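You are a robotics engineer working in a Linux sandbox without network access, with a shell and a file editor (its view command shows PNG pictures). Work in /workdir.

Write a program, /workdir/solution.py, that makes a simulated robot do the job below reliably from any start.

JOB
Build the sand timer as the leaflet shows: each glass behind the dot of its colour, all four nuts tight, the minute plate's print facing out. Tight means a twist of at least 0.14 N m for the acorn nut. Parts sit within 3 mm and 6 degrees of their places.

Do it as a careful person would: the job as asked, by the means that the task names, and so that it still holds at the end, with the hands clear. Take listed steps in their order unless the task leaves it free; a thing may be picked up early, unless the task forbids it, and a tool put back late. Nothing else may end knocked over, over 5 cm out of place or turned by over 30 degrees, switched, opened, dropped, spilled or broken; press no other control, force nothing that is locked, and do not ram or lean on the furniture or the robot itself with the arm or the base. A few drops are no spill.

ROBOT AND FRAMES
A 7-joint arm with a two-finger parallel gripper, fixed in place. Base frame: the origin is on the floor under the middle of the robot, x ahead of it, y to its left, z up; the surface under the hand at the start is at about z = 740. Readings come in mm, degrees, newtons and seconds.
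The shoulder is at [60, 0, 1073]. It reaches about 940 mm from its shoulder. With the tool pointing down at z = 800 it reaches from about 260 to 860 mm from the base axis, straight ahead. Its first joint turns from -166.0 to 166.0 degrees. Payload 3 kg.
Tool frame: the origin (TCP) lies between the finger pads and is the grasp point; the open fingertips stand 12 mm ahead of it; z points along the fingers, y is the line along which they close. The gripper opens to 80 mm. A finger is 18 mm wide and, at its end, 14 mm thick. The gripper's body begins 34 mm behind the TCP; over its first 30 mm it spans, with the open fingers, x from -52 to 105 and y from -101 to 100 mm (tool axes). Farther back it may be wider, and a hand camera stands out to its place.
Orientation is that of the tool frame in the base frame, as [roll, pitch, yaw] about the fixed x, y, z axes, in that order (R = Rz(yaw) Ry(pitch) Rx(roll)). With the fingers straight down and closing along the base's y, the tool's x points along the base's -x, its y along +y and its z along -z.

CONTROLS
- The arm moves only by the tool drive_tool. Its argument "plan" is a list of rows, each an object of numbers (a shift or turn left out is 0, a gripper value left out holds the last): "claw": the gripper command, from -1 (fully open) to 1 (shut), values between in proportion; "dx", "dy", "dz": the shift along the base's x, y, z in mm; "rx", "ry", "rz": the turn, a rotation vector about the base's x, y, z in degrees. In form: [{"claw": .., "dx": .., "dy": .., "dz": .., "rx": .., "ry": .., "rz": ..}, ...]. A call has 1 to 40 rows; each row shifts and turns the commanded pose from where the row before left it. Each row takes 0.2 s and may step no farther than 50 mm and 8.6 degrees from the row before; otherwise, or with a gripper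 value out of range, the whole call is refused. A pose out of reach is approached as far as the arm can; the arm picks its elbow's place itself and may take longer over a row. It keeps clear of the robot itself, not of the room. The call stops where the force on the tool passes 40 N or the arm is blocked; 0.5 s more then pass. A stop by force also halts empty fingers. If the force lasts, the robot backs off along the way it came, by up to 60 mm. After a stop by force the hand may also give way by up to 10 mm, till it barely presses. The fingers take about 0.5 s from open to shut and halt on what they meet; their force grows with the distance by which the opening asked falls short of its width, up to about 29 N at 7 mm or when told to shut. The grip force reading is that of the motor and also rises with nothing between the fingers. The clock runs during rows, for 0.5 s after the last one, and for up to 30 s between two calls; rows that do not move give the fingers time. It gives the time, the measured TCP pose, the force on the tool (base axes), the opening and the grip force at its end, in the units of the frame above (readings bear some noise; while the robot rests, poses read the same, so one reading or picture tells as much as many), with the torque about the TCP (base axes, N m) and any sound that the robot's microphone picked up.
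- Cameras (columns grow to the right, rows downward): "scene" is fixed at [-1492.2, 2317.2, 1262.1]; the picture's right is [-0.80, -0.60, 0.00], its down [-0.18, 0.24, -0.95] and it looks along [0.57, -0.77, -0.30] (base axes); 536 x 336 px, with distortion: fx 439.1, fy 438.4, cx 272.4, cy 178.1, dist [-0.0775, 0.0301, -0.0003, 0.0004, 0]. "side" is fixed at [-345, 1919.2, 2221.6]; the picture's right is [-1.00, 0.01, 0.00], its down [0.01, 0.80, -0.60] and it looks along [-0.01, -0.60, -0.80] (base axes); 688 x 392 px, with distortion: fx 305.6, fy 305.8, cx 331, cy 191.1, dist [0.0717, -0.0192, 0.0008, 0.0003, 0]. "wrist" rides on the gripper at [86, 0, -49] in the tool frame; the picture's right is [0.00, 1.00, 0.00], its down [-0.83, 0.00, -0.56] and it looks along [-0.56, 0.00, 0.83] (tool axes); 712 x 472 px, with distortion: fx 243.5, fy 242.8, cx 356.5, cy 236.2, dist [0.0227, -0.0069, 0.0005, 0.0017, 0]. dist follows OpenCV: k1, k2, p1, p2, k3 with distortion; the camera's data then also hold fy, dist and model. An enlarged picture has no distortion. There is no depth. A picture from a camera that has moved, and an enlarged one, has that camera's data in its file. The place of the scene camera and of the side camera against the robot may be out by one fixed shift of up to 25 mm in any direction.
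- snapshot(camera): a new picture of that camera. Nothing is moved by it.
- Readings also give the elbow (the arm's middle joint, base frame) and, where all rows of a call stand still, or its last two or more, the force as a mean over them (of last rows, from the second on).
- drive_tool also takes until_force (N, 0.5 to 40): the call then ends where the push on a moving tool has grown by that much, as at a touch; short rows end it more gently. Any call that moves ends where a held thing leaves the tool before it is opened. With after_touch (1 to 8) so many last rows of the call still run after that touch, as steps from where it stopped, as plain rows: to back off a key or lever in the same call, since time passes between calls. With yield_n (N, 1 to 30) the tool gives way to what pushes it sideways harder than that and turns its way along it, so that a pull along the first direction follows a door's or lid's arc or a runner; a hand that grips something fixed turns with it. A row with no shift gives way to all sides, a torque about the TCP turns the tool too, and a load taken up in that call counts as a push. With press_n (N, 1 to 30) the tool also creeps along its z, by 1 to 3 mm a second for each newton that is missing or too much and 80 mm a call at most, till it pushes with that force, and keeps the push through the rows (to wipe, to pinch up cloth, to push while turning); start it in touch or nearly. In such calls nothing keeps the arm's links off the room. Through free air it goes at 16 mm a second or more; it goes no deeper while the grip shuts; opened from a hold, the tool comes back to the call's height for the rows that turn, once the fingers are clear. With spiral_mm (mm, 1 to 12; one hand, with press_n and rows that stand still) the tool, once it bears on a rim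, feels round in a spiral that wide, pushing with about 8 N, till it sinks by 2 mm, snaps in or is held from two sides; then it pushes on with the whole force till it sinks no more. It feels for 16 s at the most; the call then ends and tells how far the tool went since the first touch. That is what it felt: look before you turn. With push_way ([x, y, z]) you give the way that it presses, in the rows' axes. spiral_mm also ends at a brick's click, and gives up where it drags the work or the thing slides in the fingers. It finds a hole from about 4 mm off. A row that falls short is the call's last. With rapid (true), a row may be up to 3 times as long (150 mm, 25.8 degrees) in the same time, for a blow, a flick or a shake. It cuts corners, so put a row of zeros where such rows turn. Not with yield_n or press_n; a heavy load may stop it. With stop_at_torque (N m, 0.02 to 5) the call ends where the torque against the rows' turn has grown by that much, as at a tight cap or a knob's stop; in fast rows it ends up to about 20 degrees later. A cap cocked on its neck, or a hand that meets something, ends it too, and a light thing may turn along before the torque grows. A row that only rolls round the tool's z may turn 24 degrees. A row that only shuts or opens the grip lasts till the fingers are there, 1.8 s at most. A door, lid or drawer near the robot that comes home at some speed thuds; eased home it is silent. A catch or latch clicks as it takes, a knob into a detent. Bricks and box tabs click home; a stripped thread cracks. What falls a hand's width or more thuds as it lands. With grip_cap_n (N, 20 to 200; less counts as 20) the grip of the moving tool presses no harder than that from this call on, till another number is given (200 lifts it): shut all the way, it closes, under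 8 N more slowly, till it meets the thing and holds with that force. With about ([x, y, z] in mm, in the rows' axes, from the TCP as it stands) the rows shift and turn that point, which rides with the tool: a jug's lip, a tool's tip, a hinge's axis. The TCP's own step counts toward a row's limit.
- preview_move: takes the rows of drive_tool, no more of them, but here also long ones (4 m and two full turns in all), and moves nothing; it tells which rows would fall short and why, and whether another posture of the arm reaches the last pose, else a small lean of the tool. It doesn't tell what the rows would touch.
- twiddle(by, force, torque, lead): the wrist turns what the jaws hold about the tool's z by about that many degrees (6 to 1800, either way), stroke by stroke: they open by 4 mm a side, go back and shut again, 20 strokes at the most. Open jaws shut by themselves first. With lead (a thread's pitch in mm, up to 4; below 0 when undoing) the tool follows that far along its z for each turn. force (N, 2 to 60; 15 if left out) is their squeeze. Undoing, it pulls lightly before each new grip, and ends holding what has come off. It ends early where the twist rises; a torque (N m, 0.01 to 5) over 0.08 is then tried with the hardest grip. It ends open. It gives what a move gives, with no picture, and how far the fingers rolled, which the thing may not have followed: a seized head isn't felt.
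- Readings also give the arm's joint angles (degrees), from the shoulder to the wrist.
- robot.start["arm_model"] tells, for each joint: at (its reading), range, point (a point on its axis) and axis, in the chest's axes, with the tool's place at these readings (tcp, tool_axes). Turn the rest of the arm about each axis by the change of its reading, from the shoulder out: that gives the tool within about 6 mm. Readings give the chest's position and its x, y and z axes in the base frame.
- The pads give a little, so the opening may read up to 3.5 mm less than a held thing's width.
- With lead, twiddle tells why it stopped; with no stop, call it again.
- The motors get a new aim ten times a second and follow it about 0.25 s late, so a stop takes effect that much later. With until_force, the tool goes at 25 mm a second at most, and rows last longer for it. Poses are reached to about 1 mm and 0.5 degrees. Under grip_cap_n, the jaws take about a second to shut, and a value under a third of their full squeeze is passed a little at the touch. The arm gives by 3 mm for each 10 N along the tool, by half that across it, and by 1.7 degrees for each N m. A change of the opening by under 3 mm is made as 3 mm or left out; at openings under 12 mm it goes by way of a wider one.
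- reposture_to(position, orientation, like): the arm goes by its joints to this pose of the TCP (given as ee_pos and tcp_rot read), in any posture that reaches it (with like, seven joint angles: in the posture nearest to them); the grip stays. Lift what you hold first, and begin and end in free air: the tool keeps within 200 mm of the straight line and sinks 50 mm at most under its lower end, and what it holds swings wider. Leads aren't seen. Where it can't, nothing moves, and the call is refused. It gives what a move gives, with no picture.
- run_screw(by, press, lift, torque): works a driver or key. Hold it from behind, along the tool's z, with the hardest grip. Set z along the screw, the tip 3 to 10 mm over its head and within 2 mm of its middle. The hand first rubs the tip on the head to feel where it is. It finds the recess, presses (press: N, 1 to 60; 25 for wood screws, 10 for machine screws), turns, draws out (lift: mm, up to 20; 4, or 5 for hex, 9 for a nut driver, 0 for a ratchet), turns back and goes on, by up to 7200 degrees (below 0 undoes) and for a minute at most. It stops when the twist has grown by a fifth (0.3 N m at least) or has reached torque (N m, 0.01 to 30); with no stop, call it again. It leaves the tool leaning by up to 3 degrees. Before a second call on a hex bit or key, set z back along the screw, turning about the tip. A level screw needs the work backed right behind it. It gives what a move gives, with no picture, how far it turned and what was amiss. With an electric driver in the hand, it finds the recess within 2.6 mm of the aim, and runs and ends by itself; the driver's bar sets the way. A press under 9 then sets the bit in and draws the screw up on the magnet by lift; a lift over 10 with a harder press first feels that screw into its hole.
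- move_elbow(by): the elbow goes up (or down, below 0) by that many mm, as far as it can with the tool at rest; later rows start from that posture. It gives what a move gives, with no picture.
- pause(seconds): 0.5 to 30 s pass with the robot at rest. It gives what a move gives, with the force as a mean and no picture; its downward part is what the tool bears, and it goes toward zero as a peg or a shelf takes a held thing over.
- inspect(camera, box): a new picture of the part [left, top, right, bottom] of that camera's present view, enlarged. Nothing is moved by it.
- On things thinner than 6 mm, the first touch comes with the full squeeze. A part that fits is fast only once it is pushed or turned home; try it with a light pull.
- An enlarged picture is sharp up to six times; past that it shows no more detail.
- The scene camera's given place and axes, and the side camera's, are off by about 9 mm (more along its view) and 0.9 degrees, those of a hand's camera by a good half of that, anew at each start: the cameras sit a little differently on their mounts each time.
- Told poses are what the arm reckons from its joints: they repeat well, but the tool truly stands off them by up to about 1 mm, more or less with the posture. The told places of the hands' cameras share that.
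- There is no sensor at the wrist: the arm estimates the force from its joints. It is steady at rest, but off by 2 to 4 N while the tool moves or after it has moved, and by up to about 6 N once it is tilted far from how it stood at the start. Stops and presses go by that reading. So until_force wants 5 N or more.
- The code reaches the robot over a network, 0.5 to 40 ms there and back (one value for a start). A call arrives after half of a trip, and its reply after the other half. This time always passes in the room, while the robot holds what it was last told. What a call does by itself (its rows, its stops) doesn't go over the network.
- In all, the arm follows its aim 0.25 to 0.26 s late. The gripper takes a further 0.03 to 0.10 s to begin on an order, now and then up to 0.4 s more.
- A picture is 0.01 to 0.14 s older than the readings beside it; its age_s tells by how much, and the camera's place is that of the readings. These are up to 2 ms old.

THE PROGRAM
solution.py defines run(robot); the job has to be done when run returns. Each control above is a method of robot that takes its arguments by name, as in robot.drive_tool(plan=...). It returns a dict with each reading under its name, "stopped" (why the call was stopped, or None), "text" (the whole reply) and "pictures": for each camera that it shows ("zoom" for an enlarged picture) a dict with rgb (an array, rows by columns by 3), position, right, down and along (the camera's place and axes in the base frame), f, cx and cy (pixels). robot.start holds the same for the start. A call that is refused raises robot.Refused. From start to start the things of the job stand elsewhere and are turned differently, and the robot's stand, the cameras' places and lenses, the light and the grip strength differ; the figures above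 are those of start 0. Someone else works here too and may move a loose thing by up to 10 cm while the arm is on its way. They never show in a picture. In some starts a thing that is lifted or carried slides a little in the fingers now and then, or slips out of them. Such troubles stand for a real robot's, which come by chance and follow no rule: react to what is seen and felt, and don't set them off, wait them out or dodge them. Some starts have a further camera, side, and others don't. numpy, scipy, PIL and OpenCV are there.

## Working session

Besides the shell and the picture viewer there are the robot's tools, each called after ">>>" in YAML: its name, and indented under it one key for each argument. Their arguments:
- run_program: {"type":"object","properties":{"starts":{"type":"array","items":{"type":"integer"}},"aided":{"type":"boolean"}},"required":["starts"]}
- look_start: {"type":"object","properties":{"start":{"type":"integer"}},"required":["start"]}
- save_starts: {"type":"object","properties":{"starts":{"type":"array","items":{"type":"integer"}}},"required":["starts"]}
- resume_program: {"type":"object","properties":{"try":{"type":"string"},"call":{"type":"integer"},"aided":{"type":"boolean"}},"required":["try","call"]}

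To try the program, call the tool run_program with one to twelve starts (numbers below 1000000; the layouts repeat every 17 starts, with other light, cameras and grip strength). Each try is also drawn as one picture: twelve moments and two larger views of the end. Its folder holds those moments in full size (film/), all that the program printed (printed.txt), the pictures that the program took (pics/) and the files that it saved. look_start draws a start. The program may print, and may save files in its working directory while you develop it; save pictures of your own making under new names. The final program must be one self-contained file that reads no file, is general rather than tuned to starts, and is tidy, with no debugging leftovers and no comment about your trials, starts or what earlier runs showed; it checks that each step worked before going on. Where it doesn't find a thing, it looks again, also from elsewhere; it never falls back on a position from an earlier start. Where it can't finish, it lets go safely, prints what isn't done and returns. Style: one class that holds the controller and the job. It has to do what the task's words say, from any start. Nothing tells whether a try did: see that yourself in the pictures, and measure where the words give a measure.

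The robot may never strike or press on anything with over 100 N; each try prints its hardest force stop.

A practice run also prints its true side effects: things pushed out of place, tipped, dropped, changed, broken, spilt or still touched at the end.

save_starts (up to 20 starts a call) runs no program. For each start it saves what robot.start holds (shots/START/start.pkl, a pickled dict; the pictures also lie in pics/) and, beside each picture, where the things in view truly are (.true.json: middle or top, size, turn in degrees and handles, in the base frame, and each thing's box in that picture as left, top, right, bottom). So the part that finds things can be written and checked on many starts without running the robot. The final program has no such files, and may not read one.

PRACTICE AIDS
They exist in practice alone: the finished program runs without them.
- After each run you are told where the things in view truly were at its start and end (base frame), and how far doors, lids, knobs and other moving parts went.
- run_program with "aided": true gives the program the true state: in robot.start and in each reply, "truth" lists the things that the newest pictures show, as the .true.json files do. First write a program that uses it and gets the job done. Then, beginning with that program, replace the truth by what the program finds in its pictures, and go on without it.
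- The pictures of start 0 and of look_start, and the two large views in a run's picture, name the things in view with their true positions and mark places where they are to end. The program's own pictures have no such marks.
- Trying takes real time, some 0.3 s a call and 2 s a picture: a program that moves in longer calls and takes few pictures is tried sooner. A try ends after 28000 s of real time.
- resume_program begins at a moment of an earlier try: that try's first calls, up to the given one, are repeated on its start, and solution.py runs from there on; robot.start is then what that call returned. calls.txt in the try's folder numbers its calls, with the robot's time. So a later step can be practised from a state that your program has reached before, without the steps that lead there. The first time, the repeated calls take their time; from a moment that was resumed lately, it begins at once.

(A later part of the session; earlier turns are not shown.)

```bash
            if spots and self.plan_fitting(SimpleNamespace(**{**vars(part), "pose": shift(*spots[0])}), [part, *without]):
                plan = self.plan_moving(part, without)
                if plan:
                    return plan
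        return None

    def plan_clearing(self):
        """A way to take a loose part that blocks the next step."""
        places = [self.base[:3, 3]] + [part.pose[:3, 3] for part in self.wanted()]
        others = [part for part in self.loose if part.kind != "plate" and not self.steps_for(part)]
        others.sort(key=lambda part: np.linalg.norm(places - part.pose[:3, 3], axis=1).min())
        if others and self.plan_next(others):
            needed = list(others)
            for part in reversed(others):
                fewer = [other for other in needed if other is not part]
                needed = fewer if self.plan_next(fewer) else needed
            return next(filter(None, map(self.plan_moving, needed)), None)
        return None

    def plan_shifting(self):
        """The least shift of the timer over the table that makes good room for the next step."""
        start, scene, best = self.base, self.scene(timer=False), (-np.inf, None)
        body = [corners((-105, 105), (-70, 46), (0, 160))]
        least = min(10, room(scene, start[None], body)[0] - 1)
        for distance in (30, 48, 70, 100, 140):
            if best[0] > -16 - 0.1 * distance:
                break
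            for a in range(0, 360, 30):
                goal = shift(*apply(turn(z=a), [distance, 0, 0])) @ start
                if room(scene, np.array(between(start, goal, 12)), body).min() > least:
                    self.base = goal
                    plan = self.carrying_way(start) and self.plan_next()
                    self.base = start
                    if plan and plan.merit - 0.1 * distance > best[0]:
                        best = plan.merit - 0.1 * distance, goal
        return best[1]

    def carrying_way(self, other):
        """The way to a grip on the top's waist that the arm can keep while the timer shifts to another pose."""
        grips = np.array([pose for group in grasps(SimpleNamespace(kind="top", pose=shift(z=118)))[:3] for pose in group])
        grips = grips[postures(self.arm, other @ grips)[1]]
        return route(self.arm, self.scene(), self.base @ grips, opening("top"), FINGER[0])

    # -------- handling

    def take(self, way):
        """Picks a loose part up, looking at it twice on the way down."""
        part = way.part
        grasp = inverse(part.pose) @ way.pose
        self.enter(way, opening(part.kind))
        self.sight(part, 12)
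        self.move(shift(z=22) @ part.pose @ grasp)
        self.sight(part, 4)
        self.move(shift(z=14) @ part.pose @ grasp, step=10)
        if self.feel(part.pose @ grasp, 3, 7) and self.tool[2, 3] > (part.pose @ grasp)[2, 3] + 2.5:
            self.surveyed = False
            raise RuntimeError(f"the hand met something over the {part.kind}")
        self.grip(0)
        if not max(1, WIDTHS[part.kind] - 3.5) < self.gap < WIDTHS[part.kind] + 1.5:
            self.grip(opening(part.kind))
            self.surveyed = False
            raise RuntimeError(f"the fingers missed the {part.kind}")
        part.hold, self.held = hold_of(part, self.tool), part
        self.loose = [other for other in self.loose if other is not part]
        self.move(shift(z=45 if part.kind == "spindle" else 20) @ self.aim, step=12)
        self.leave()

    def release(self):
        part, self.held = self.held, None
        self.grip(WIDTHS[part.kind] + 10)
        self.move(shift(z=30) @ self.aim, step=15)

    def set_down(self):
        """Leaves the held part on a free spot, upright if the hold allows."""
        part, scene = self.held, self.scene()
        self.sight_held()
        way = next(filter(None, (route_to(self.arm, scene, part.kind, part.hold, poses)
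                                 for poses in rests(self.arm, scene, part.kind))), None)
        if not way:
            raise RuntimeError(f"there is no room to set the {part.kind} down")
        self.enter(way)
        self.move(shift(z=25) @ way.pose)
        self.feel(shift(z=5) @ way.pose, 4) or self.feel(shift(z=-4) @ way.pose)
        if self.tool[2, 3] > way.pose[2, 3] + 5:
            self.surveyed = False
            raise RuntimeError(f"the {part.kind} met something over its spot")
        part.pose = self.tool @ part.hold
        lean = 0 if is_upright(part) else 90
        part.pose = resting(part.kind, [*middle_of(part)[:2], self.table], heading(part.pose[:3, 1]) - 90,
                            lean * np.sign(np.cross(part.pose[:3, 2], part.pose[:3, 1])[2] + 1e-9) * 0 + lean)
        self.release()
        self.loose.append(part)

    def install(self, way):
        """Lowers the held part into its place by touch, and lets go only once it has gone in."""
        part = self.held
        goal = inverse(self.base) @ way.pose @ part.hold
        step = min(self.steps_for(part), key=lambda step: np.linalg.norm(step.pose[:3, 3] - goal[:3, 3]))
        self.enter(way)
        self.sight_base(12)
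        self.sight_held()
        for x, y in TRIAL_OFFSETS:
            self.move(shift(z=step.entry + 10) @ self.placing(goal))
            self.sight_base(3)
            self.sight_held()
            target = self.placing(goal @ shift(x, y))
            self.move(shift(z=step.entry + 4) @ target, step=4)
            if step.entry > 30:
                touched = self.feel(shift(z=step.entry - 8) @ target) or self.feel(shift(z=8) @ target, 5, 8)
            else:
                touched = False
            touched = touched or self.feel(shift(z=-4) @ target, force=8 if part.kind == "top" else 6)
            if touched and abs(self.tool[2, 3] - target[2, 3]) < 2.5:
                break
            self.move(shift(z=target[2, 3] + step.entry + 10 - self.aim[2, 3]) @ self.aim, step=10)
        else:
            raise RuntimeError(f"the {part.kind} does not go in")
        step.placed = True
        if part.kind == "nut":
            self.held = None
            self.screw()
            self.move(shift(z=30) @ self.aim, step=15)
        else:
            self.release()
        self.finish(step)

    def placing(self, goal):
        """The tool's pose that puts the held part at a pose on the base, provided that the hand has room there."""
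        target = self.base @ goal @ inverse(self.held.hold)
        if not np.isfinite(comfort(self.arm, self.scene(), [target], self.gap)[0]) or not self.goals(self.held, self.held.hold):
            raise RuntimeError(f"the {self.held.kind} can no longer go in this way")
        return target

    def screw(self):
        """Turns the nut between the fingers down till the twist has twice risen to what is asked."""
        stops = 0
        for _ in range(7):
            self.command(self.robot.twiddle, None, by=1800, force=15, torque=NUT_TORQUE, lead=NUT_PITCH)
            reason = self.reading["stopped"] or ""
            stops = stops + 1 if "torque asked" in reason or "too hard" in reason else 0
            if stops == 2:
                return
            if self.tool[2, 3] < self.table + 142.5:
                break
        raise RuntimeError("a nut does not come tight")

    def finish(self, step):
        """Checks by eye that a part sits in its place."""
        step.done = True

    def shift_timer(self, goal):
        """Takes the timer by its top's waist and moves it, barely lifted, to another pose on the table."""
        way = self.carrying_way(goal)
        grasp = inverse(self.base) @ way.pose
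        self.enter(way, opening("top"))
        self.sight_base(12)
        self.move(shift(z=16) @ self.base @ grasp)
        self.feel(self.base @ grasp, 3, 7)
        self.grip(0)
        try:
            if abs(self.gap - WIDTHS["top"]) > 3:
                raise RuntimeError("the fingers missed the timer's top")
            self.move(shift(z=5) @ self.aim, shift(z=5) @ goal @ grasp, goal @ grasp, step=6)
        finally:
            self.base = shift(*(self.tool @ inverse(grasp))[:2, 3] - self.base[:2, 3]) @ self.base
            self.grip(opening("top"))
        self.move(way.lifted @ inverse(way.pose) @ self.aim if False else shift(z=45) @ self.aim)
        self.sight_base(12)

    # -------- the job

    def advance(self):
        """Does the one thing that brings the job on from its present state."""
        self.leave()
        if not self.surveyed:
            self.survey()
        unfinished = [step for step in self.steps if step.placed and not step.done]
        if self.held:
            way = route_to(self.arm, self.scene(), self.held.kind, self.held.hold, self.goals(self.held, self.held.hold))
            self.install(way) if way else self.set_down()
        elif unfinished:
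            self.finish(unfinished[0])
        elif not self.wanted():
            self.surveyed = False
            raise RuntimeError(f"no {self.due()[0].kind} was found")
        else:
            plan = self.plan_next() or self.plan_clearing()
            goal = self.plan_shifting() if not plan and self.due()[0].kind in ("nut", "plate") else None
            if plan:
                self.take(plan)
            elif goal is not None:
                self.shift_timer(goal)
            else:
                self.surveyed = False
                raise RuntimeError(f"there is no way to fit a {self.due()[0].kind}")

    def run(self):
        moves = troubles = 0
        while self.due() and moves < 24 and troubles < 7:
            done = sum(step.done for step in self.steps)
            try:
                self.advance()
            except (RuntimeError, self.robot.Refused) as trouble:
                troubles += 1
                print(f"Trouble: {trouble}")
            moves += 1
            if sum(step.done for step in self.steps) > done:
                moves = troubles = 0
        self.leave()
        left = [step.kind for step in self.steps if not step.done]
        print(f"Not done: {', '.join(left)}." if left else "The sand timer is built.")


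def run(robot):
    TimerBuilder(robot).run()
EOF
python - <<'EOF'
p='/workdir/src/h_plan.py'; s=open(p).read()
s=s.replace("def gate_of(arm, scene, pose):","def gate_of(arm, table, pose):").replace("scene.table + GATE_HEIGHT - pose[2, 3]","table + GATE_HEIGHT - pose[2, 3]").replace("gate_of(arm, scene, poses[index])","gate_of(arm, scene.table, poses[index])")
s=s.replace("PEG_CLOUD = corners((-3, 3), (-3, 3), (20, 30, 40, 50))","PEG_CLOUD = corners((-3, 3), (-3, 3), (12, 22, 32, 42))")
s+='''

def come_to_rest(part, table):
    """The pose in which a part settles, upright or lying, from where it is let go."""
    spot = [*middle_of(part)[:2], table]
    if is_upright(part):
        return resting(part.kind, spot, heading(part.pose[:3, 0]), 0)
    return resting(part.kind, spot, heading(part.pose[:3, 2]), 90)
'''
open(p,'w').write(s)
p='/workdir/src/i_job.py'; s=open(p).read()
a=s.index("        lean = 0 if is_upright(part) else 90"); b=s.index("        self.release()\n        self.loose.append")
s=s[:a]+"        part.pose = come_to_rest(part, self.table)\n"+s[b:]
s=s.replace("        self.bearing = heading(-find_walls(find_table(seen_through(views, self.table)))[0][0] @ np.eye(2)) if False else self.bearing\n","")
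s=s.replace("self.move(way.lifted @ inverse(way.pose) @ self.aim if False else shift(z=45) @ self.aim)","self.move(shift(z=45) @ self.aim)")
open(p,'w').write(s)
EOF
cat > t18.py <<'EOF'
# dry run of the planning
from sv2 import *
np.set_printoptions(legacy='1.25',suppress=True,precision=1)
def desc(r): return '%+d/%.0f'%(round(np.degrees(np.arcsin(r.pose[2,0]))),r.merit)
class Dry(TimerBuilder):
    def __init__(s,n):
        d=pickle.load(open(path(n),'rb')); s.arm=read_arm(d['start']); s.robot=SimpleNamespace(Refused=KeyError)
        P,T,L,W,area,low=pickle.load(open(f'v/parts_{n}.pkl','rb')); s.table=W[2,3]; s.base=W; s.leaflet=L; s.loose=P; s.walls=find_walls(T); s.area=area
        s.fixtures=find_fixtures(area&low,P,s.table); s.pegs=[apply(p.pose,PEG_CLOUD) for p in P if p.kind=='spindle']; s.held=None; s.surveyed=True; s.out=[]
        s.steps=[SimpleNamespace(kind=k,colour=c,pose=shift(*p),entry=e,placed=False,done=False) for k,c,p,e in STEPS]
        for st,c in zip(s.steps[3:6],SANDS): st.colour=c
    def leave(s): pass
    def survey(s): raise SystemError
    def take(s,w):
        p=w.part; p.hold=hold_of(p,w.pose); s.held=p; s.loose=[o for o in s.loose if o is not p]; s.out.append(p.kind[:2]+desc(w)+('r%.0f'%np.degrees(np.arcsin(w.pose[2,1])) if p.kind=='plate' else ''))
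    def install(s,w):
        goal=inverse(s.base)@w.pose@s.held.hold; st=min(s.steps_for(s.held),key=lambda st:np.linalg.norm(st.pose[:3,3]-goal[:3,3])); st.placed=st.done=True; s.held=None
        if st.kind=='plate': s.out.append('x%.0f %s'%(goal[0,3],desc(w)))
    def set_down(s):
        p=s.held; sc=s.scene(); w=next(filter(None,(route_to(s.arm,sc,p.kind,p.hold,q) for q in rests(s.arm,sc,p.kind))))
        p.pose=w.pose@p.hold; p.pose=come_to_rest(p,s.table); s.loose.append(p); s.held=None; s.out[-1]='['+s.out[-1]+('^' if is_upright(p) else '_')+']'
    def shift_timer(s,g):
        s.out.append('SHIFT%s'%np.round((g-s.base)[:2,3])); s.base=g
if __name__=='__main__':
  for n in map(int,sys.argv[1:]):
    s=Dry(n); t=time.time()
    try: s.run()
    except SystemError: pass
    print(n,'%.0fs'%(time.time()-t),' '.join(s.out),flush=True)
EOF
export OMP_NUM_THREADS=1 OPENBLAS_NUM_THREADS=1; (timeout 560 python t18.py 0 1 2 3 4 5 6 7 8 > v/o1.txt 2>&1 &  timeout 560 python t18.py 9 10 11 12 13 14 15 16 > v/o2.txt 2>&1; wait); cat v/o1.txt v/o2.txt | grep -v "is built"
```

```text
0 37s se+0/-9 se+10/-11 [gl+0/-0^] [se+40/-17^] se+10/-10 gl+0/-0 gl+0/-3 gl+0/-3 ca+0/-1 ca+0/-2 ca+0/-2 sp+0/-2 sp+0/-2 sp+0/-5 sp-10/-5 to+0/-1 nu+0/-1 nu+0/-1 SHIFT[ 0. 30.] [nu+0/-6_] [nu+50/-8^] nu+0/-1 SHIFT[ 0. 30.] [nu+25/-12_] [nu+50/-8^] nu+0/-1 SHIFT[15. 26.] pl+35/-16r0 x51 +31/-6
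1 10s se+0/-9 se+10/-9 se+10/-11 gl+0/-0 gl+0/-3 gl+0/-3 ca+0/-1 ca+0/-5 ca+20/-8 sp+0/-2 sp+0/-2 sp+0/-2 sp-10/-3 to+15/-7 nu+0/-1 nu+0/-1 [nu+0/-3_] [nu+50/-9^] nu+0/-1 [nu+50/-9^] nu+0/-1 pl+35/-16r0 x-51 +31/-6
2 17s se+0/-9 se+10/-9 se+10/-11 gl+0/-0 gl+0/-3 gl+30/-7 ca+0/-1 ca-10/-5 ca+30/-11 sp+0/-2 sp+0/-2 sp+0/-2 sp+0/-2 to+0/-1 nu+0/-2 [nu+50/-9^] nu+0/-1 [nu+0/-3_] [nu+50/-12^] nu+0/-1 [nu+50/-11^] nu+0/-1 SHIFT[-26. -15.] pl+35/-17r-9 x-51 +31/-7
3 14s se+0/-9 se+10/-10 se+10/-11 gl+0/-0 gl-10/-2 gl+0/-3 ca+0/-1 ca+0/-2 ca+0/-2 sp+0/-2 sp+0/-2 sp+0/-2 sp+0/-5 to+0/-7 nu+0/-1 [nu+50/-10^] nu+0/-1 [nu+50/-9^] nu+0/-1 [nu-25/-4_] [nu+50/-8^] nu+0/-1 pl+35/-9r0 x51 +31/-6
Trouble: no nut was found
4 8s se+0/-9 se+10/-10 se+10/-12 gl+0/-0 gl+0/-3 gl+40/-9 ca+0/-1 ca+0/-2 ca+0/-3 sp+0/-2 sp+0/-2 sp+0/-4 sp+0/-2 to+0/-8 nu+0/-1 nu+0/-1 nu+0/-4
5 38s se+0/-10 se+20/-18 [gl+0/-4^] [se+30/-12^] se+10/-10 gl+0/-0 gl+0/-3 gl+0/-3 ca+0/-1 ca+0/-3 ca+0/-3 sp+0/-2 sp-10/-2 sp+0/-3 sp-10/-6 to+0/-2 nu+0/-1 nu+0/-1 nu+0/-1 [nu+50/-9^] nu+0/-1 SHIFT[-15. -26.] pl+35/-10r-5 x-51 +31/-6
6 17s se+0/-9 se+10/-10 se+10/-11 gl+0/-0 gl-10/-2 gl+0/-3 ca+0/-1 ca+0/-2 ca+0/-3 sp+0/-2 sp+0/-2 sp+0/-2 sp-10/-3 to+0/-7 nu+0/-1 nu+0/-1 [nu+0/-3_] [nu+50/-9^] nu+0/-1 SHIFT[30.  0.] [nu+0/-3_] [nu+50/-9^] nu+0/-1 pl+34/-20r-13 x-51 +31/-11
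7 18s se+0/-9 se+10/-9 se+10/-11 gl+0/-0 gl+30/-8 gl+40/-11 ca+0/-2 ca-10/-3 ca-10/-6 sp+0/-2 sp+0/-2 sp-10/-3 sp+0/-4 to+0/-6 nu+0/-1 [nu+0/-5_] [nu+50/-8^] nu+0/-1 [nu+50/-8^] nu+0/-1 SHIFT[-15. -26.] [nu+25/-8_] [nu+50/-8^] nu+0/-1 pl+35/-11r5 x51 +31/-6
8 11s se+0/-9 se+10/-10 se+10/-12 gl+0/-0 gl-10/-2 gl+0/-3 ca+0/-1 ca+0/-2 ca+0/-3 sp+0/-2 sp+0/-2 sp+0/-2 sp-10/-5 to+6/-8 nu+0/-1 nu+0/-1 nu+0/-1 [nu+50/-8^] nu+0/-1 pl+35/-12r5 x51 +31/-6
9 14s se+0/-9 se+10/-9 se+10/-10 gl+0/-0 gl+0/-3 gl+0/-3 ca+0/-1 ca+0/-2 ca+0/-2 sp+0/-2 sp+0/-2 sp+0/-4 sp-10/-5 to+0/-9 nu+0/-1 nu+0/-2 [nu-25/-4_] [nu+50/-9^] nu+0/-1 [nu-25/-5_] [nu+50/-9^] nu+0/-1 pl+35/-12r0 x51 +31/-7
10 12s se+0/-9 se+10/-9 se+10/-12 gl+0/-0 gl+0/-3 gl-10/-6 ca+0/-1 ca+0/-2 ca-10/-5 sp+0/-2 sp+0/-2 sp-10/-3 sp+0/-4 to+0/-1 nu+0/-1 [nu+50/-9^] nu+0/-1 [nu+50/-9^] nu+0/-1 [nu+0/-3_] [nu+50/-9^] nu+0/-1 pl+35/-10r-9 x-51 +31/-6
Trouble: there is no way to fit a cap
11 6s se+0/-9 se+10/-10 se+10/-10 gl+0/-0 gl+0/-3 gl+0/-3 ca+0/-5 ca-10/-7
12 25s se+0/-9 se+10/-10 se+10/-11 gl+0/-0 gl+0/-3 gl-10/-5 ca+0/-1 ca+0/-2 ca+10/-6 sp+0/-2 sp-10/-2 sp-10/-5 sp+20/-6 to+0/-8 nu+0/-1 nu+0/-3 [nu+50/-9^] nu+0/-1 [nu+0/-5_] [nu+50/-8^] nu+0/-1 SHIFT[-30.   0.] pl+35/-15r5 x51 +31/-6
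13 32s se+0/-9 se+10/-9 [gl+0/-0^] [gl+0/-2^] [se+40/-18^] se+20/-12 gl+0/-0 gl+0/-3 gl+0/-3 ca+0/-1 ca+0/-2 ca+0/-3 sp-10/-2 sp-10/-3 sp+20/-5 sp-10/-5 to+0/-6 nu+0/-1 nu+0/-1 nu+0/-1 [nu+0/-3_] [nu+50/-8^] nu+0/-1 pl+15/-22r-13 x-51 +11/-12
14 9s se+0/-9 se+10/-9 se+10/-12 gl+0/-0 gl+0/-3 gl+0/-3 ca+0/-1 ca+0/-2 ca+20/-9 sp+0/-2 sp+0/-2 sp+0/-2 sp+0/-2 to+0/-1 nu+0/-1 nu+0/-1 [nu+0/-3_] [nu+50/-9^] nu+0/-1 [nu+50/-9^] nu+0/-1 pl+24/-22r13 x51 +21/-8
15 25s se+0/-9 se+10/-10 [se+0/-10^] se+10/-11 gl+0/-0 gl-10/-2 gl-10/-4 ca+0/-1 ca+0/-2 ca-10/-6 sp-10/-2 sp+0/-4 sp+20/-5 sp-10/-5 to+9/-6 nu+0/-1 nu+0/-1 [nu+0/-3_] [nu+50/-9^] nu+0/-1 [nu-25/-4_] [nu+50/-9^] nu+0/-1 SHIFT[-61. -35.] pl+35/-14r-5 x51 +31/-7
16 36s se+0/-9 se+10/-10 [gl+0/-0^] [se+30/-18^] se+10/-10 gl+0/-0 gl+0/-3 gl+0/-3 ca+0/-1 ca+0/-2 ca+0/-4 sp+0/-2 sp+0/-2 sp+0/-5 sp-10/-5 to+0/-1 nu+0/-1 [nu+50/-8^] nu+0/-1 [nu+50/-8^] nu+0/-1 SHIFT[-26.  15.] [nu+50/-8^] nu+0/-1 SHIFT[15. 26.] pl+24/-17r-13 x-51 +21/-8
```

```bash
cd /workdir; ls; wc -l src/*.py; cat src/a_head.py src/b_geom.py src/c_shapes.py
```

```text
dev.py
exp10.py
exp11.py
exp12.py
exp13.py
exp8.py
exp9.py
exp_common.py
lib0.py
m2.py
m3.py
m4.py
m5.py
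m6.py
m7.py
m8.py
meas.py
mont.py
pics
runs
shots
solution.py
src
start0
sv.py
sv2.py
t1.py
t10.py
t11.py
t12.py
t13.py
t14.py
t15.py
t16.py
t17.py
t18.py
t2.py
t3.py
t4.py
t5.py
t6.py
t7.py
t8.py
t9.py
v
   13 src/a_head.py
   68 src/b_geom.py
  133 src/c_shapes.py
  169 src/d_vision.py
   30 src/e_hand.py
  367 src/f_scene.py
   68 src/g_arm.py
  222 src/h_plan.py
  545 src/i_job.py
 1615 total
"""Builds the sand timer in the leaflet's order, guided by the wrist camera and by touch.

Lengths are in mm, angles in degrees, and poses are 4 x 4 matrices in the robot's base frame.
"""
from itertools import permutations, product
from types import SimpleNamespace

import cv2
import numpy as np
from scipy.optimize import least_squares
from scipy.spatial import ConvexHull, KDTree
from scipy.spatial.transform import Rotation


# ---------------------------------------------------------------- geometry

def shift(x=0.0, y=0.0, z=0.0):
    pose = np.eye(4)
    pose[:3, 3] = x, y, z
    return pose


def turn(x=0.0, y=0.0, z=0.0):
    """The pose that turns by a rotation vector."""
    pose = np.eye(4)
    pose[:3, :3] = Rotation.from_rotvec([x, y, z], degrees=True).as_matrix()
    return pose


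def inverse(pose):
    result = np.eye(4)
    result[:3, :3] = pose[:3, :3].T
    result[:3, 3] = -pose[:3, :3].T @ pose[:3, 3]
    return result


def apply(pose, points):
    return np.asarray(points, float) @ pose[:3, :3].T + pose[:3, 3]


def nudge(pose, step):
    """Shifts a pose by step[:3] and turns it about its own origin by step[3:], in base axes."""
    result = turn(*step[3:]) @ pose
    result[:3, 3] = pose[:3, 3] + step[:3]
    return result


def difference(start, goal):
    """The step with which nudge leads from start to goal."""
    rotation = Rotation.from_matrix(goal[:3, :3] @ start[:3, :3].T).as_rotvec(degrees=True)
    return np.r_[goal[:3, 3] - start[:3, 3], rotation]


def heading(vector):
    return np.degrees(np.arctan2(vector[1], vector[0]))


def unit(vector):
    return vector / np.maximum(np.linalg.norm(vector, axis=-1, keepdims=True), 1e-9)


def angle_between(a, b):
    return np.degrees(np.arccos(np.clip(unit(np.asarray(a, float)) @ unit(np.asarray(b, float)), -1, 1)))


def corners(xs, ys, zs):
    return np.array(list(product(xs, ys, zs)), float)


def circle_edge(x, y, z, radius, spacing=1.5):
    """Points along a level circle, each with its tangent, as rows of six numbers."""
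    a = np.linspace(0, 2 * np.pi, max(12, int(2 * np.pi * radius / spacing)), endpoint=False)
    return np.c_[x + radius * np.cos(a), y + radius * np.sin(a), z + 0 * a, -np.sin(a), np.cos(a), 0 * a]


def line_edge(a, b, spacing=3.0):
    a, b = np.asarray(a, float), np.asarray(b, float)
    count = max(1, int(np.linalg.norm(b - a) / spacing))
    points = a + np.outer((np.arange(count) + 0.5) / count, b - a)
    return np.c_[points, np.tile(unit(b - a), (count, 1))]


# ---------------------------------------------------------------- the kit

def mirrored(half, length):
    return half + [(r, length - z) for r, z in reversed(half)]


def lathe(profile, rims, rings=(), solid=None):
    """The edges of a turned part, as a function of the eye's place.

    The profile lists (radius, height) from the bottom's middle round to the top's middle. Rims are the indices
    of its sharp corners, rings are further circles, and solid is the part of it that can't be seen through.
    """
    profile = np.array(profile, float)
    raster = np.zeros((1100, 220), np.uint8)
    cv2.fillPoly(raster, [np.round(np.array(solid or profile) * 10 + [0, 20]).astype(np.int32)], 1)
    raster = cv2.erode(raster, np.ones((5, 5), np.uint8))
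    slope = unit(np.diff(profile, axis=0))
    normals = np.c_[slope[:, 1], -slope[:, 0]]
    steps = np.r_[np.arange(0.4, 4, 0.4), np.arange(4, 36, 1.0), np.arange(36, 100, 2.5)]

    def edges(eye):
        rows = [circle_edge(0, 0, z, r) for r, z in rings]
        for i, (r, z) in enumerate(profile[1:-1], 1):
            if r > 0:
                rim = circle_edge(0, 0, z, r, 1.2)
                sight = eye - rim[:, :3]
                facing = np.c_[(sight[:, :2] * rim[:, :2]).sum(1) / r, sight[:, 2]] @ normals[i - 1:i + 1].T > 0
                rows.append(rim[facing.any(1) if i in rims else facing[:, 0] != facing[:, 1]])
        for (r0, z0), (r1, z1), (nr, nz) in zip(profile, profile[1:], normals):
            cosine = (nr * r0 - nz * (eye[2] - z0)) / (nr * np.hypot(*eye[:2]) + 1e-9)
            if nr > 0.1 and abs(cosine) < 1:
                for a in np.radians(heading(eye)) + np.arccos(cosine) * np.array([-1, 1]):
                    c, s = np.cos(a), np.sin(a)
                    rows.append(line_edge([r0 * c, r0 * s, z0], [r1 * c, r1 * s, z1], 1.2))
        rows = np.vstack(rows)
        ray = rows[:, None, :3] + steps[:, None] * unit(eye - rows[:, :3])[:, None]
        column = np.minimum(np.hypot(ray[..., 0], ray[..., 1]) * 10, 219).astype(int)
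        return rows[~raster[np.clip(ray[..., 2] * 10 + 20, 0, 1099).astype(int), column].any(1)]

    return edges


def slab_edges(outline, low, high, eye):
    """The edges that an eye sees of a slab whose outline runs counter-clockwise."""
    rows = []
    near, far = (high, low) if eye[2] > (low + high) / 2 else (low, high)
    for a, b in zip(outline, np.roll(outline, -1, 0)):
        rows.append(line_edge([*a, near], [*b, near]))
        if (b - a)[1] * (eye[0] - a[0]) > (b - a)[0] * (eye[1] - a[1]):
            rows.append(line_edge([*a, far], [*b, far]))
    return np.vstack(rows)


def four_quarters(quarter):
    half = quarter + [(-x, y) for x, y in reversed(quarter)]
    return np.array(half + [(-x, -y) for x, y in half], float)


# The base's frame lies on the table under the middle pocket; x runs along it and -y is its front.
DECK = 22.0
POCKETS = (-46.0, 0.0, 46.0)
RODS = tuple(product((-80.0, 80.0), (-28.0, 28.0)))
ROD_TIP = 137.0
DOT_Y, SLOT_Y, SLOT_END, SLOT_DEPTH = -30.0, -57.0, 65.7, 8.0
BASE_OUTLINE = four_quarters([(105, 46), (103.4, 52), (99, 56.4), (93, 58)]) - [0, 12]
TOP_OUTLINE = four_quarters([(94, 37), (92.5, 40.5), (89, 42), (67.5, 42), (64.5, 40.6), (53, 26.5), (50, 25)])
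LEAFLET_WIDTH, LEAFLET_LENGTH, LEAFLET_LEAN = 422.0, 300.0, 30.0


def leaflet_edges(eye):
    left, top_left, right, top_right = apply(shift(z=4.5) @ turn(x=-LEAFLET_LEAN), corners(
        (-LEAFLET_WIDTH / 2, LEAFLET_WIDTH / 2), (0,), (0, LEAFLET_LENGTH)))
    return np.vstack([line_edge(left, right, 6), line_edge(left, top_left, 6), line_edge(right, top_right, 6)])


def base_edges(eye):
    """What shows of the base at every stage of the build: its rim, the dots and the slot."""
    rows = [line_edge([*a, DECK], [*b, DECK]) for a, b in zip(BASE_OUTLINE, np.roll(BASE_OUTLINE, -1, 0))]
    rows += [circle_edge(x, DOT_Y, DECK, 7.5) for x in POCKETS]
    for side in (-1, 1):
        rows.append(line_edge([-64, SLOT_Y + 2 * side, DECK], [64, SLOT_Y + 2 * side, DECK]))
        rows.append(line_edge([side * SLOT_END, SLOT_Y - 1, DECK], [side * SLOT_END, SLOT_Y + 1, DECK], 0.6))
    return np.vstack(rows)


def bare_base_edges(eye):
    rows = [base_edges(eye)] + [circle_edge(x, 0, DECK, 15.6, 2) for x in POCKETS]
    for x, y in RODS:
        across = 2.9 * unit(np.cross(eye - [x, y, 0], [0, 0, 1]))
        rows += [line_edge([x, y, DECK + 3] + side * across, [x, y, ROD_TIP - 12] + side * across, 5) for side in (-1, 1)]
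    return np.vstack(rows)


def top_edges(eye):
    face = 12.0 if eye[2] > 6 else 0.0
    holes = [circle_edge(x, 0, face, 9.0) for x in POCKETS] + [circle_edge(x, y, face, 3.8, 1.0) for x, y in RODS]
    return np.vstack([slab_edges(TOP_OUTLINE, 0, 12, eye)] + holes)


def plate_edges(eye):
    """The plate's frame lies on the middle of its lower edge, with the print toward -y."""
    face = np.copysign(1.5, eye[1])
    rows = [line_edge([-65, y, 32], [65, y, 32]) for y in (-1.5, 1.5)]
    for x in (-65, 65):
        rows += [line_edge([x, face, 9], [x, face, 32], 1), line_edge([x, -1.5, 32], [x, 1.5, 32], 1)]
    return np.vstack(rows)


GLASS_HALF = [(0, 0), (9, 0), (10, 1), (10, 15), (15, 20), (17.1, 25), (17.1, 30), (14.3, 37.5), (8.3, 43.5), (6.8, 47.4)]
PROFILES = {
    "seat": [(0, 0), (13.5, 0), (15, 1.5), (15, 20), (12.1, 20), (10.6, 18.5), (10.6, 5), (0, 5)],
    "glass": mirrored(GLASS_HALF, 95),
    "cap": [(0, 12), (10.6, 12), (10.6, 1.5), (12.1, 0), (13.5, 0), (13.5, 14.2), (12.7, 15), (8, 15), (8, 24.5), (5.5, 27), (0, 27)],
    "spindle": mirrored([(0, 20), (3.6, 20), (3.6, 1.5), (5, 0), (9, 0), (9, 12), (6.5, 15), (8.5, 19), (6.5, 23), (9, 38)], 96),
    "nut": [(0, 10), (3, 10), (3, 0.6), (3.6, 0), (10.3, 0), (11.1, 0.8), (11.1, 14), (5, 16.5), (6.4, 21), (5, 25.8), (0, 28.4)],
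}
EDGES = {
    "seat": lathe(PROFILES["seat"], rims=(3, 4, 5)),
    "glass": lathe(PROFILES["glass"], rims=(5, 6, 8, 11), rings=((17.1, 65), (17.1, 70)),
                   solid=GLASS_HALF[:7] + [(0.5, 36), (0.5, 43.5), (8.3, 43.5), (6.8, 47.5), (8.3, 51.5), (0, 51.5)]),
    "cap": lathe(PROFILES["cap"], rims=(2, 4, 5, 8, 9)),
    "spindle": lathe(PROFILES["spindle"], rims=(2, 4, 15, 17)),
    "nut": lathe(PROFILES["nut"], rims=(2, 4, 6)),
    "top": top_edges,
    "plate": plate_edges,
}
HEIGHTS = {kind: max(z for _, z in profile) for kind, profile in PROFILES.items()} | {"top": 12, "plate": 32}
RADII = {kind: max(r for r, _ in profile) for kind, profile in PROFILES.items()}
SOLIDS = {kind: [np.vstack([circle_edge(0, 0, z, max(r, 0.1), 4)[:, :3] for r, z in pair]) for pair in zip(profile, profile[1:])]
          for kind, profile in PROFILES.items()}
SOLIDS["top"] = [corners((-94, -56), (-42, 42), (0, 12)), corners((-56, 56), (-25, 25), (0, 12)), corners((56, 94), (-42, 42), (0, 12))]
SOLIDS["plate"] = [corners((-65, 65), (-1.5, 1.5), (0, 32))]
```

```bash
cd /workdir; cat src/d_vision.py src/e_hand.py
```

```text
# ---------------------------------------------------------------- pictures

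LEVEL = np.eye(6)[[0, 1, 5]]


def stitch(pictures):
    """Joins enlarged pictures from one camera pose into one, of even exposure: its pixels, focal length and centre."""
    focal = max(picture["f"] for picture in pictures)
    spans = [(np.array([(0, 0), p["rgb"].shape[1::-1]]) - [p["cx"], p["cy"]]) * focal / p["f"] for p in pictures]
    low, high = np.min(spans, axis=(0, 1)), np.max(spans, axis=(0, 1))
    size = tuple(np.round(high - low).astype(int))
    whole = np.full(size[::-1] + (3,), np.nan, np.float32)
    for picture, span in zip(pictures, spans):
        warp = np.c_[np.eye(2) * focal / picture["f"], span[0] - low]
        piece = cv2.warpAffine(picture["rgb"].astype(np.float32), warp, size, borderValue=[np.nan] * 3)
        ratios = (whole / (piece + 0.01))[np.isfinite(whole + piece)]
        whole = np.where(np.isnan(whole), piece * (np.median(ratios) if len(ratios) else 1), whole)
    return whole * 255 / max(255, np.nanmax(whole)), focal, -low


def project(view, points):
    """Pixels and depths of points in a view."""
    local = (np.asarray(points, float) - view.pose[:3, 3]) @ view.pose[:3, :3]
    depth = local[..., 2]
    return local[..., :2] / np.maximum(depth, 1.0)[..., None] * view.focal + view.centre, depth


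def cast(view, pixels, height):
    """Where the rays through pixels meet the level plane at a height."""
    flat = (np.asarray(pixels, float) - view.centre) / view.focal
    rays = np.concatenate([flat, np.ones_like(flat[..., :1])], -1) @ view.pose[:3, :3].T
    return view.pose[:3, 3] + rays * ((height - view.pose[2, 3]) / np.minimum(rays[..., 2:], -1e-3))


def in_frame(view, pixels, border=3):
    rows, columns = view.rgb.shape[:2]
    return ((pixels > border) & (pixels < [columns - 1 - border, rows - 1 - border])).all(-1)


def crop(views, point, radius, most=3):
    """The parts of the views that show a place best, at most so many."""
    found = []
    for view in views:
        pixel, depth = project(view, point)
        if depth > 30 and in_frame(view, pixel) and not view.hidden[int(pixel[1]), int(pixel[0])]:
            box = project(view, point + corners(*[(-radius, radius)] * 3))[0]
            (left, top), (right, bottom) = np.maximum(box.min(0), 0).astype(int), box.max(0).astype(int)
            part = SimpleNamespace(rgb=view.rgb[top:bottom, left:right], hidden=view.hidden[top:bottom, left:right],
                                   centre=view.centre - [left, top], focal=view.focal, pose=view.pose, table=view.table)
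            shown = (~part.hidden).sum() / np.prod(np.ptp(box, axis=0))
            found.append((shown * view.focal / np.linalg.norm(point - view.pose[:3, 3]), part))
    return [part for _, part in sorted(found, key=lambda entry: -entry[0])[:most]]


def sample(image, pixels):
    pixels = pixels.astype(np.float32)
    return cv2.remap(image, pixels[..., 0], pixels[..., 1], cv2.INTER_LINEAR, borderMode=cv2.BORDER_REPLICATE)


def find_edges(view):
    """Adds to a view its colour gradients and, for eight directions, the distance to the nearest edge."""
    if hasattr(view, "tensor"):
        return
    smooth = cv2.GaussianBlur(view.rgb.astype(np.float32), (0, 0), 1.1)
    gx, gy = (cv2.Sobel(smooth, cv2.CV_32F, *order, scale=1 / 8) for order in ((1, 0), (0, 1)))
    view.tensor = np.dstack([(gx * gx).sum(2), (gx * gy).sum(2), (gy * gy).sum(2)])
    xx, xy, yy = view.tensor.transpose(2, 0, 1)
    strength = np.sqrt((xx + yy + np.hypot(xx - yy, 2 * xy)) / 2)
    direction = np.arctan2(2 * xy, xx - yy) / 2
    view.floor = max(1.6, 2.8 * float(np.percentile(strength, 35)))
    dx, dy = ((strength * 50 * f(direction)).astype(np.int16) for f in (np.cos, np.sin))
    edges = cv2.Canny(dx, dy, 50 * view.floor, 90 * view.floor, L2gradient=True) > 0
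    view.distance = []
    for index in range(8):
        along = np.abs((direction - index * np.pi / 8 + np.pi / 2) % np.pi - np.pi / 2) < 0.36
        view.distance.append(cv2.distanceTransform((~(edges & along)).astype(np.uint8), cv2.DIST_L2, 3))
    view.distance = np.minimum(view.distance, 255).astype(np.uint8)


def outline(view, edges, pose):
    """A model's edge points that a view can show: their places, pixels and normals in the picture."""
    rows = edges(apply(inverse(pose), view.pose[:3, 3]))
    points = apply(pose, rows[:, :3])
    pixels, depth = project(view, points)
    along = unit(project(view, points + 0.1 * rows[:, 3:] @ pose[:3, :3].T)[0] - pixels)
    keep = (depth > 20) & in_frame(view, pixels)
    keep[keep] = ~view.hidden[tuple(pixels[keep].astype(int).T[::-1])]
    return points[keep], pixels[keep], along[keep, ::-1] * [1, -1]


def edge_distance(view, pixels, normals):
    find_edges(view)
    index = np.round(np.arctan2(normals[..., 1], normals[..., 0]) / (np.pi / 8)).astype(int) % 8
    column = np.clip(np.round(pixels[..., 0]).astype(int), 0, view.rgb.shape[1] - 1)
    row = np.clip(np.round(pixels[..., 1]).astype(int), 0, view.rgb.shape[0] - 1)
    return view.distance[index, row, column].astype(np.float32)


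def match_shifts(views, edges, pose, shifts, slack):
    """For each shift of a pose, the share of the model's edges within slack mm of an edge in the pictures."""
    total, count = np.zeros(len(shifts)), 0
    for view in views:
        points, _, normals = outline(view, edges, pose)
        if len(points):
            every = 1 + len(points) // 250
            pixels, depth = project(view, points[::every] + shifts[:, None])
            allowed = np.maximum(1.5, slack * view.focal / np.median(depth))
            total += np.exp(-(edge_distance(view, pixels, normals[::every]) / allowed) ** 2).sum(1) * every
            count += pixels.shape[1] * every
    return total / max(count, 30)


def match(views, edges, pose, slack=0.35):
    return match_shifts(views, edges, pose, np.zeros((1, 3)), slack)[0]


def grid_shifts(reach, step, axes=np.eye(3)[:2]):
    ticks = np.arange(-round(reach / step), round(reach / step) + 1) * step
    return np.array(list(product(ticks, repeat=len(axes)))) @ axes


def snap(view, edges, pose, reach):
    """Pairs model edge points with the picture's edges up to reach mm away: points, pixels, normals."""
    find_edges(view)
    points, pixels, normals = outline(view, edges, pose)
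    if len(points) < 3:
        return points[:0], pixels[:0], normals[:0]
    span = max(2.0, reach * view.focal / np.median(project(view, points)[1]))
    offsets = np.arange(-np.ceil(span) - 1, np.ceil(span) + 1.5, 0.5)
    probes = pixels[:, None] + offsets[:, None] * normals[:, None]
    xx, xy, yy = sample(view.tensor, probes).transpose(2, 0, 1)
    nx, ny = normals[:, :1], normals[:, 1:]
    across = np.sqrt(np.maximum(nx * nx * xx + 2 * nx * ny * xy + ny * ny * yy, 0))
    before, here, after = across[:, :-4], across[:, 2:-2], across[:, 4:]
    peak = (here >= before) & (here > after) & (here > view.floor) & (here ** 2 > 0.75 * (xx + yy)[:, 2:-2])
    merit = peak * np.sqrt(here) * np.exp(-(offsets[2:-2] / span) ** 2)
    at = np.arange(len(points)), merit.argmax(1)
    bend = np.minimum(before[at] - 2 * here[at] + after[at], -1e-6)
    offset = offsets[2:-2][at[1]] + np.clip((before[at] - after[at]) / (2 * bend), -0.6, 0.6)
    found = merit[at] > 0
    return points[found], (pixels + offset[:, None] * normals)[found], normals[found]


def refine(views, edges, pose, freedom, reaches=(1.5, 1.0, 0.6, 0.4, 0.4)):
    """Fits a pose to the pictures' edges.

    The rows of freedom are the steps (as for nudge) that the pose may take, each as long as it is likely.
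    """
    freedom = np.asarray(freedom, float)
    total = np.zeros(len(freedom))
    for reach in reaches:
        slopes, errors = [np.zeros((0, len(freedom)))], [np.zeros(0)]
        for view in views:
            points, targets, normals = snap(view, edges, pose, reach)
            pixels, depth = project(view, points)
            moves = freedom[:, None, :3] + np.cross(np.radians(freedom[:, None, 3:]), points - pose[:3, 3])
            scale = depth / view.focal
            slopes.append((((project(view, points + 1e-3 * moves)[0] - pixels) * 1e3 * normals).sum(-1) * scale).T)
            errors.append(((targets - pixels) * normals).sum(-1) * scale)
        slopes, errors = np.concatenate(slopes), np.concatenate(errors)
        step = np.zeros(len(freedom))
        for width in (reach, reach / 2, reach / 3):
            weights = 4 / (1 + ((errors - slopes @ step) / width) ** 2) ** 2
            step = np.linalg.solve(slopes.T * weights @ slopes + np.eye(len(freedom)), slopes.T * weights @ errors - total)
        total += step
        pose = nudge(pose, step @ freedom)
    return pose



# ---------------------------------------------------------------- the hand

BODY = [corners((-20, 20), (-103, 103), (-35, -85)),
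        corners((-32, 32), (-103, 103), (-83, -115)),
        corners((-52, 0), (-18.5, 18.5), (-45, -115)),
        np.array([(x, y, z) for x, z in ((30, -86), (96, -46), (113, -68), (113, -115), (30, -115)) for y in (-13, 13)]),
        corners((-70, 110), (-45, 45), (-112, -215))]
FINGER = [corners((-9.2, 9.2), (0, 14.2), (12.2, -5.5)),
          np.r_[corners((-10, 10), (6, 16), (-5,)), corners((-11, 11), (6, 27), (-28, -40))],
          corners((-11, 11), (0, 27), (-28, -40))]


def fingers(gap):
    return [(solid + [0, gap / 2, 0]) * [1, side, 1] for solid in FINGER for side in (-1, 1)]


def hide(view, solids):
    """Marks as hidden what lies behind some convex solids."""
    mask = view.hidden.astype(np.uint8)
    for solid in solids:
        pixels = np.clip(project(view, solid)[0], -9000, 9000)
        cv2.fillConvexPoly(mask, cv2.convexHull(pixels.astype(np.int32)), 1)
    view.hidden = mask > 0


def hide_hand(view, tool, gap, margin):
    solids = fingers(gap) + [corners((-21, 21), (-103, 103), (-36, -42))]
    hide(view, [apply(tool, solid + margin * np.sign(solid - solid.mean(0))) for solid in solids])
```

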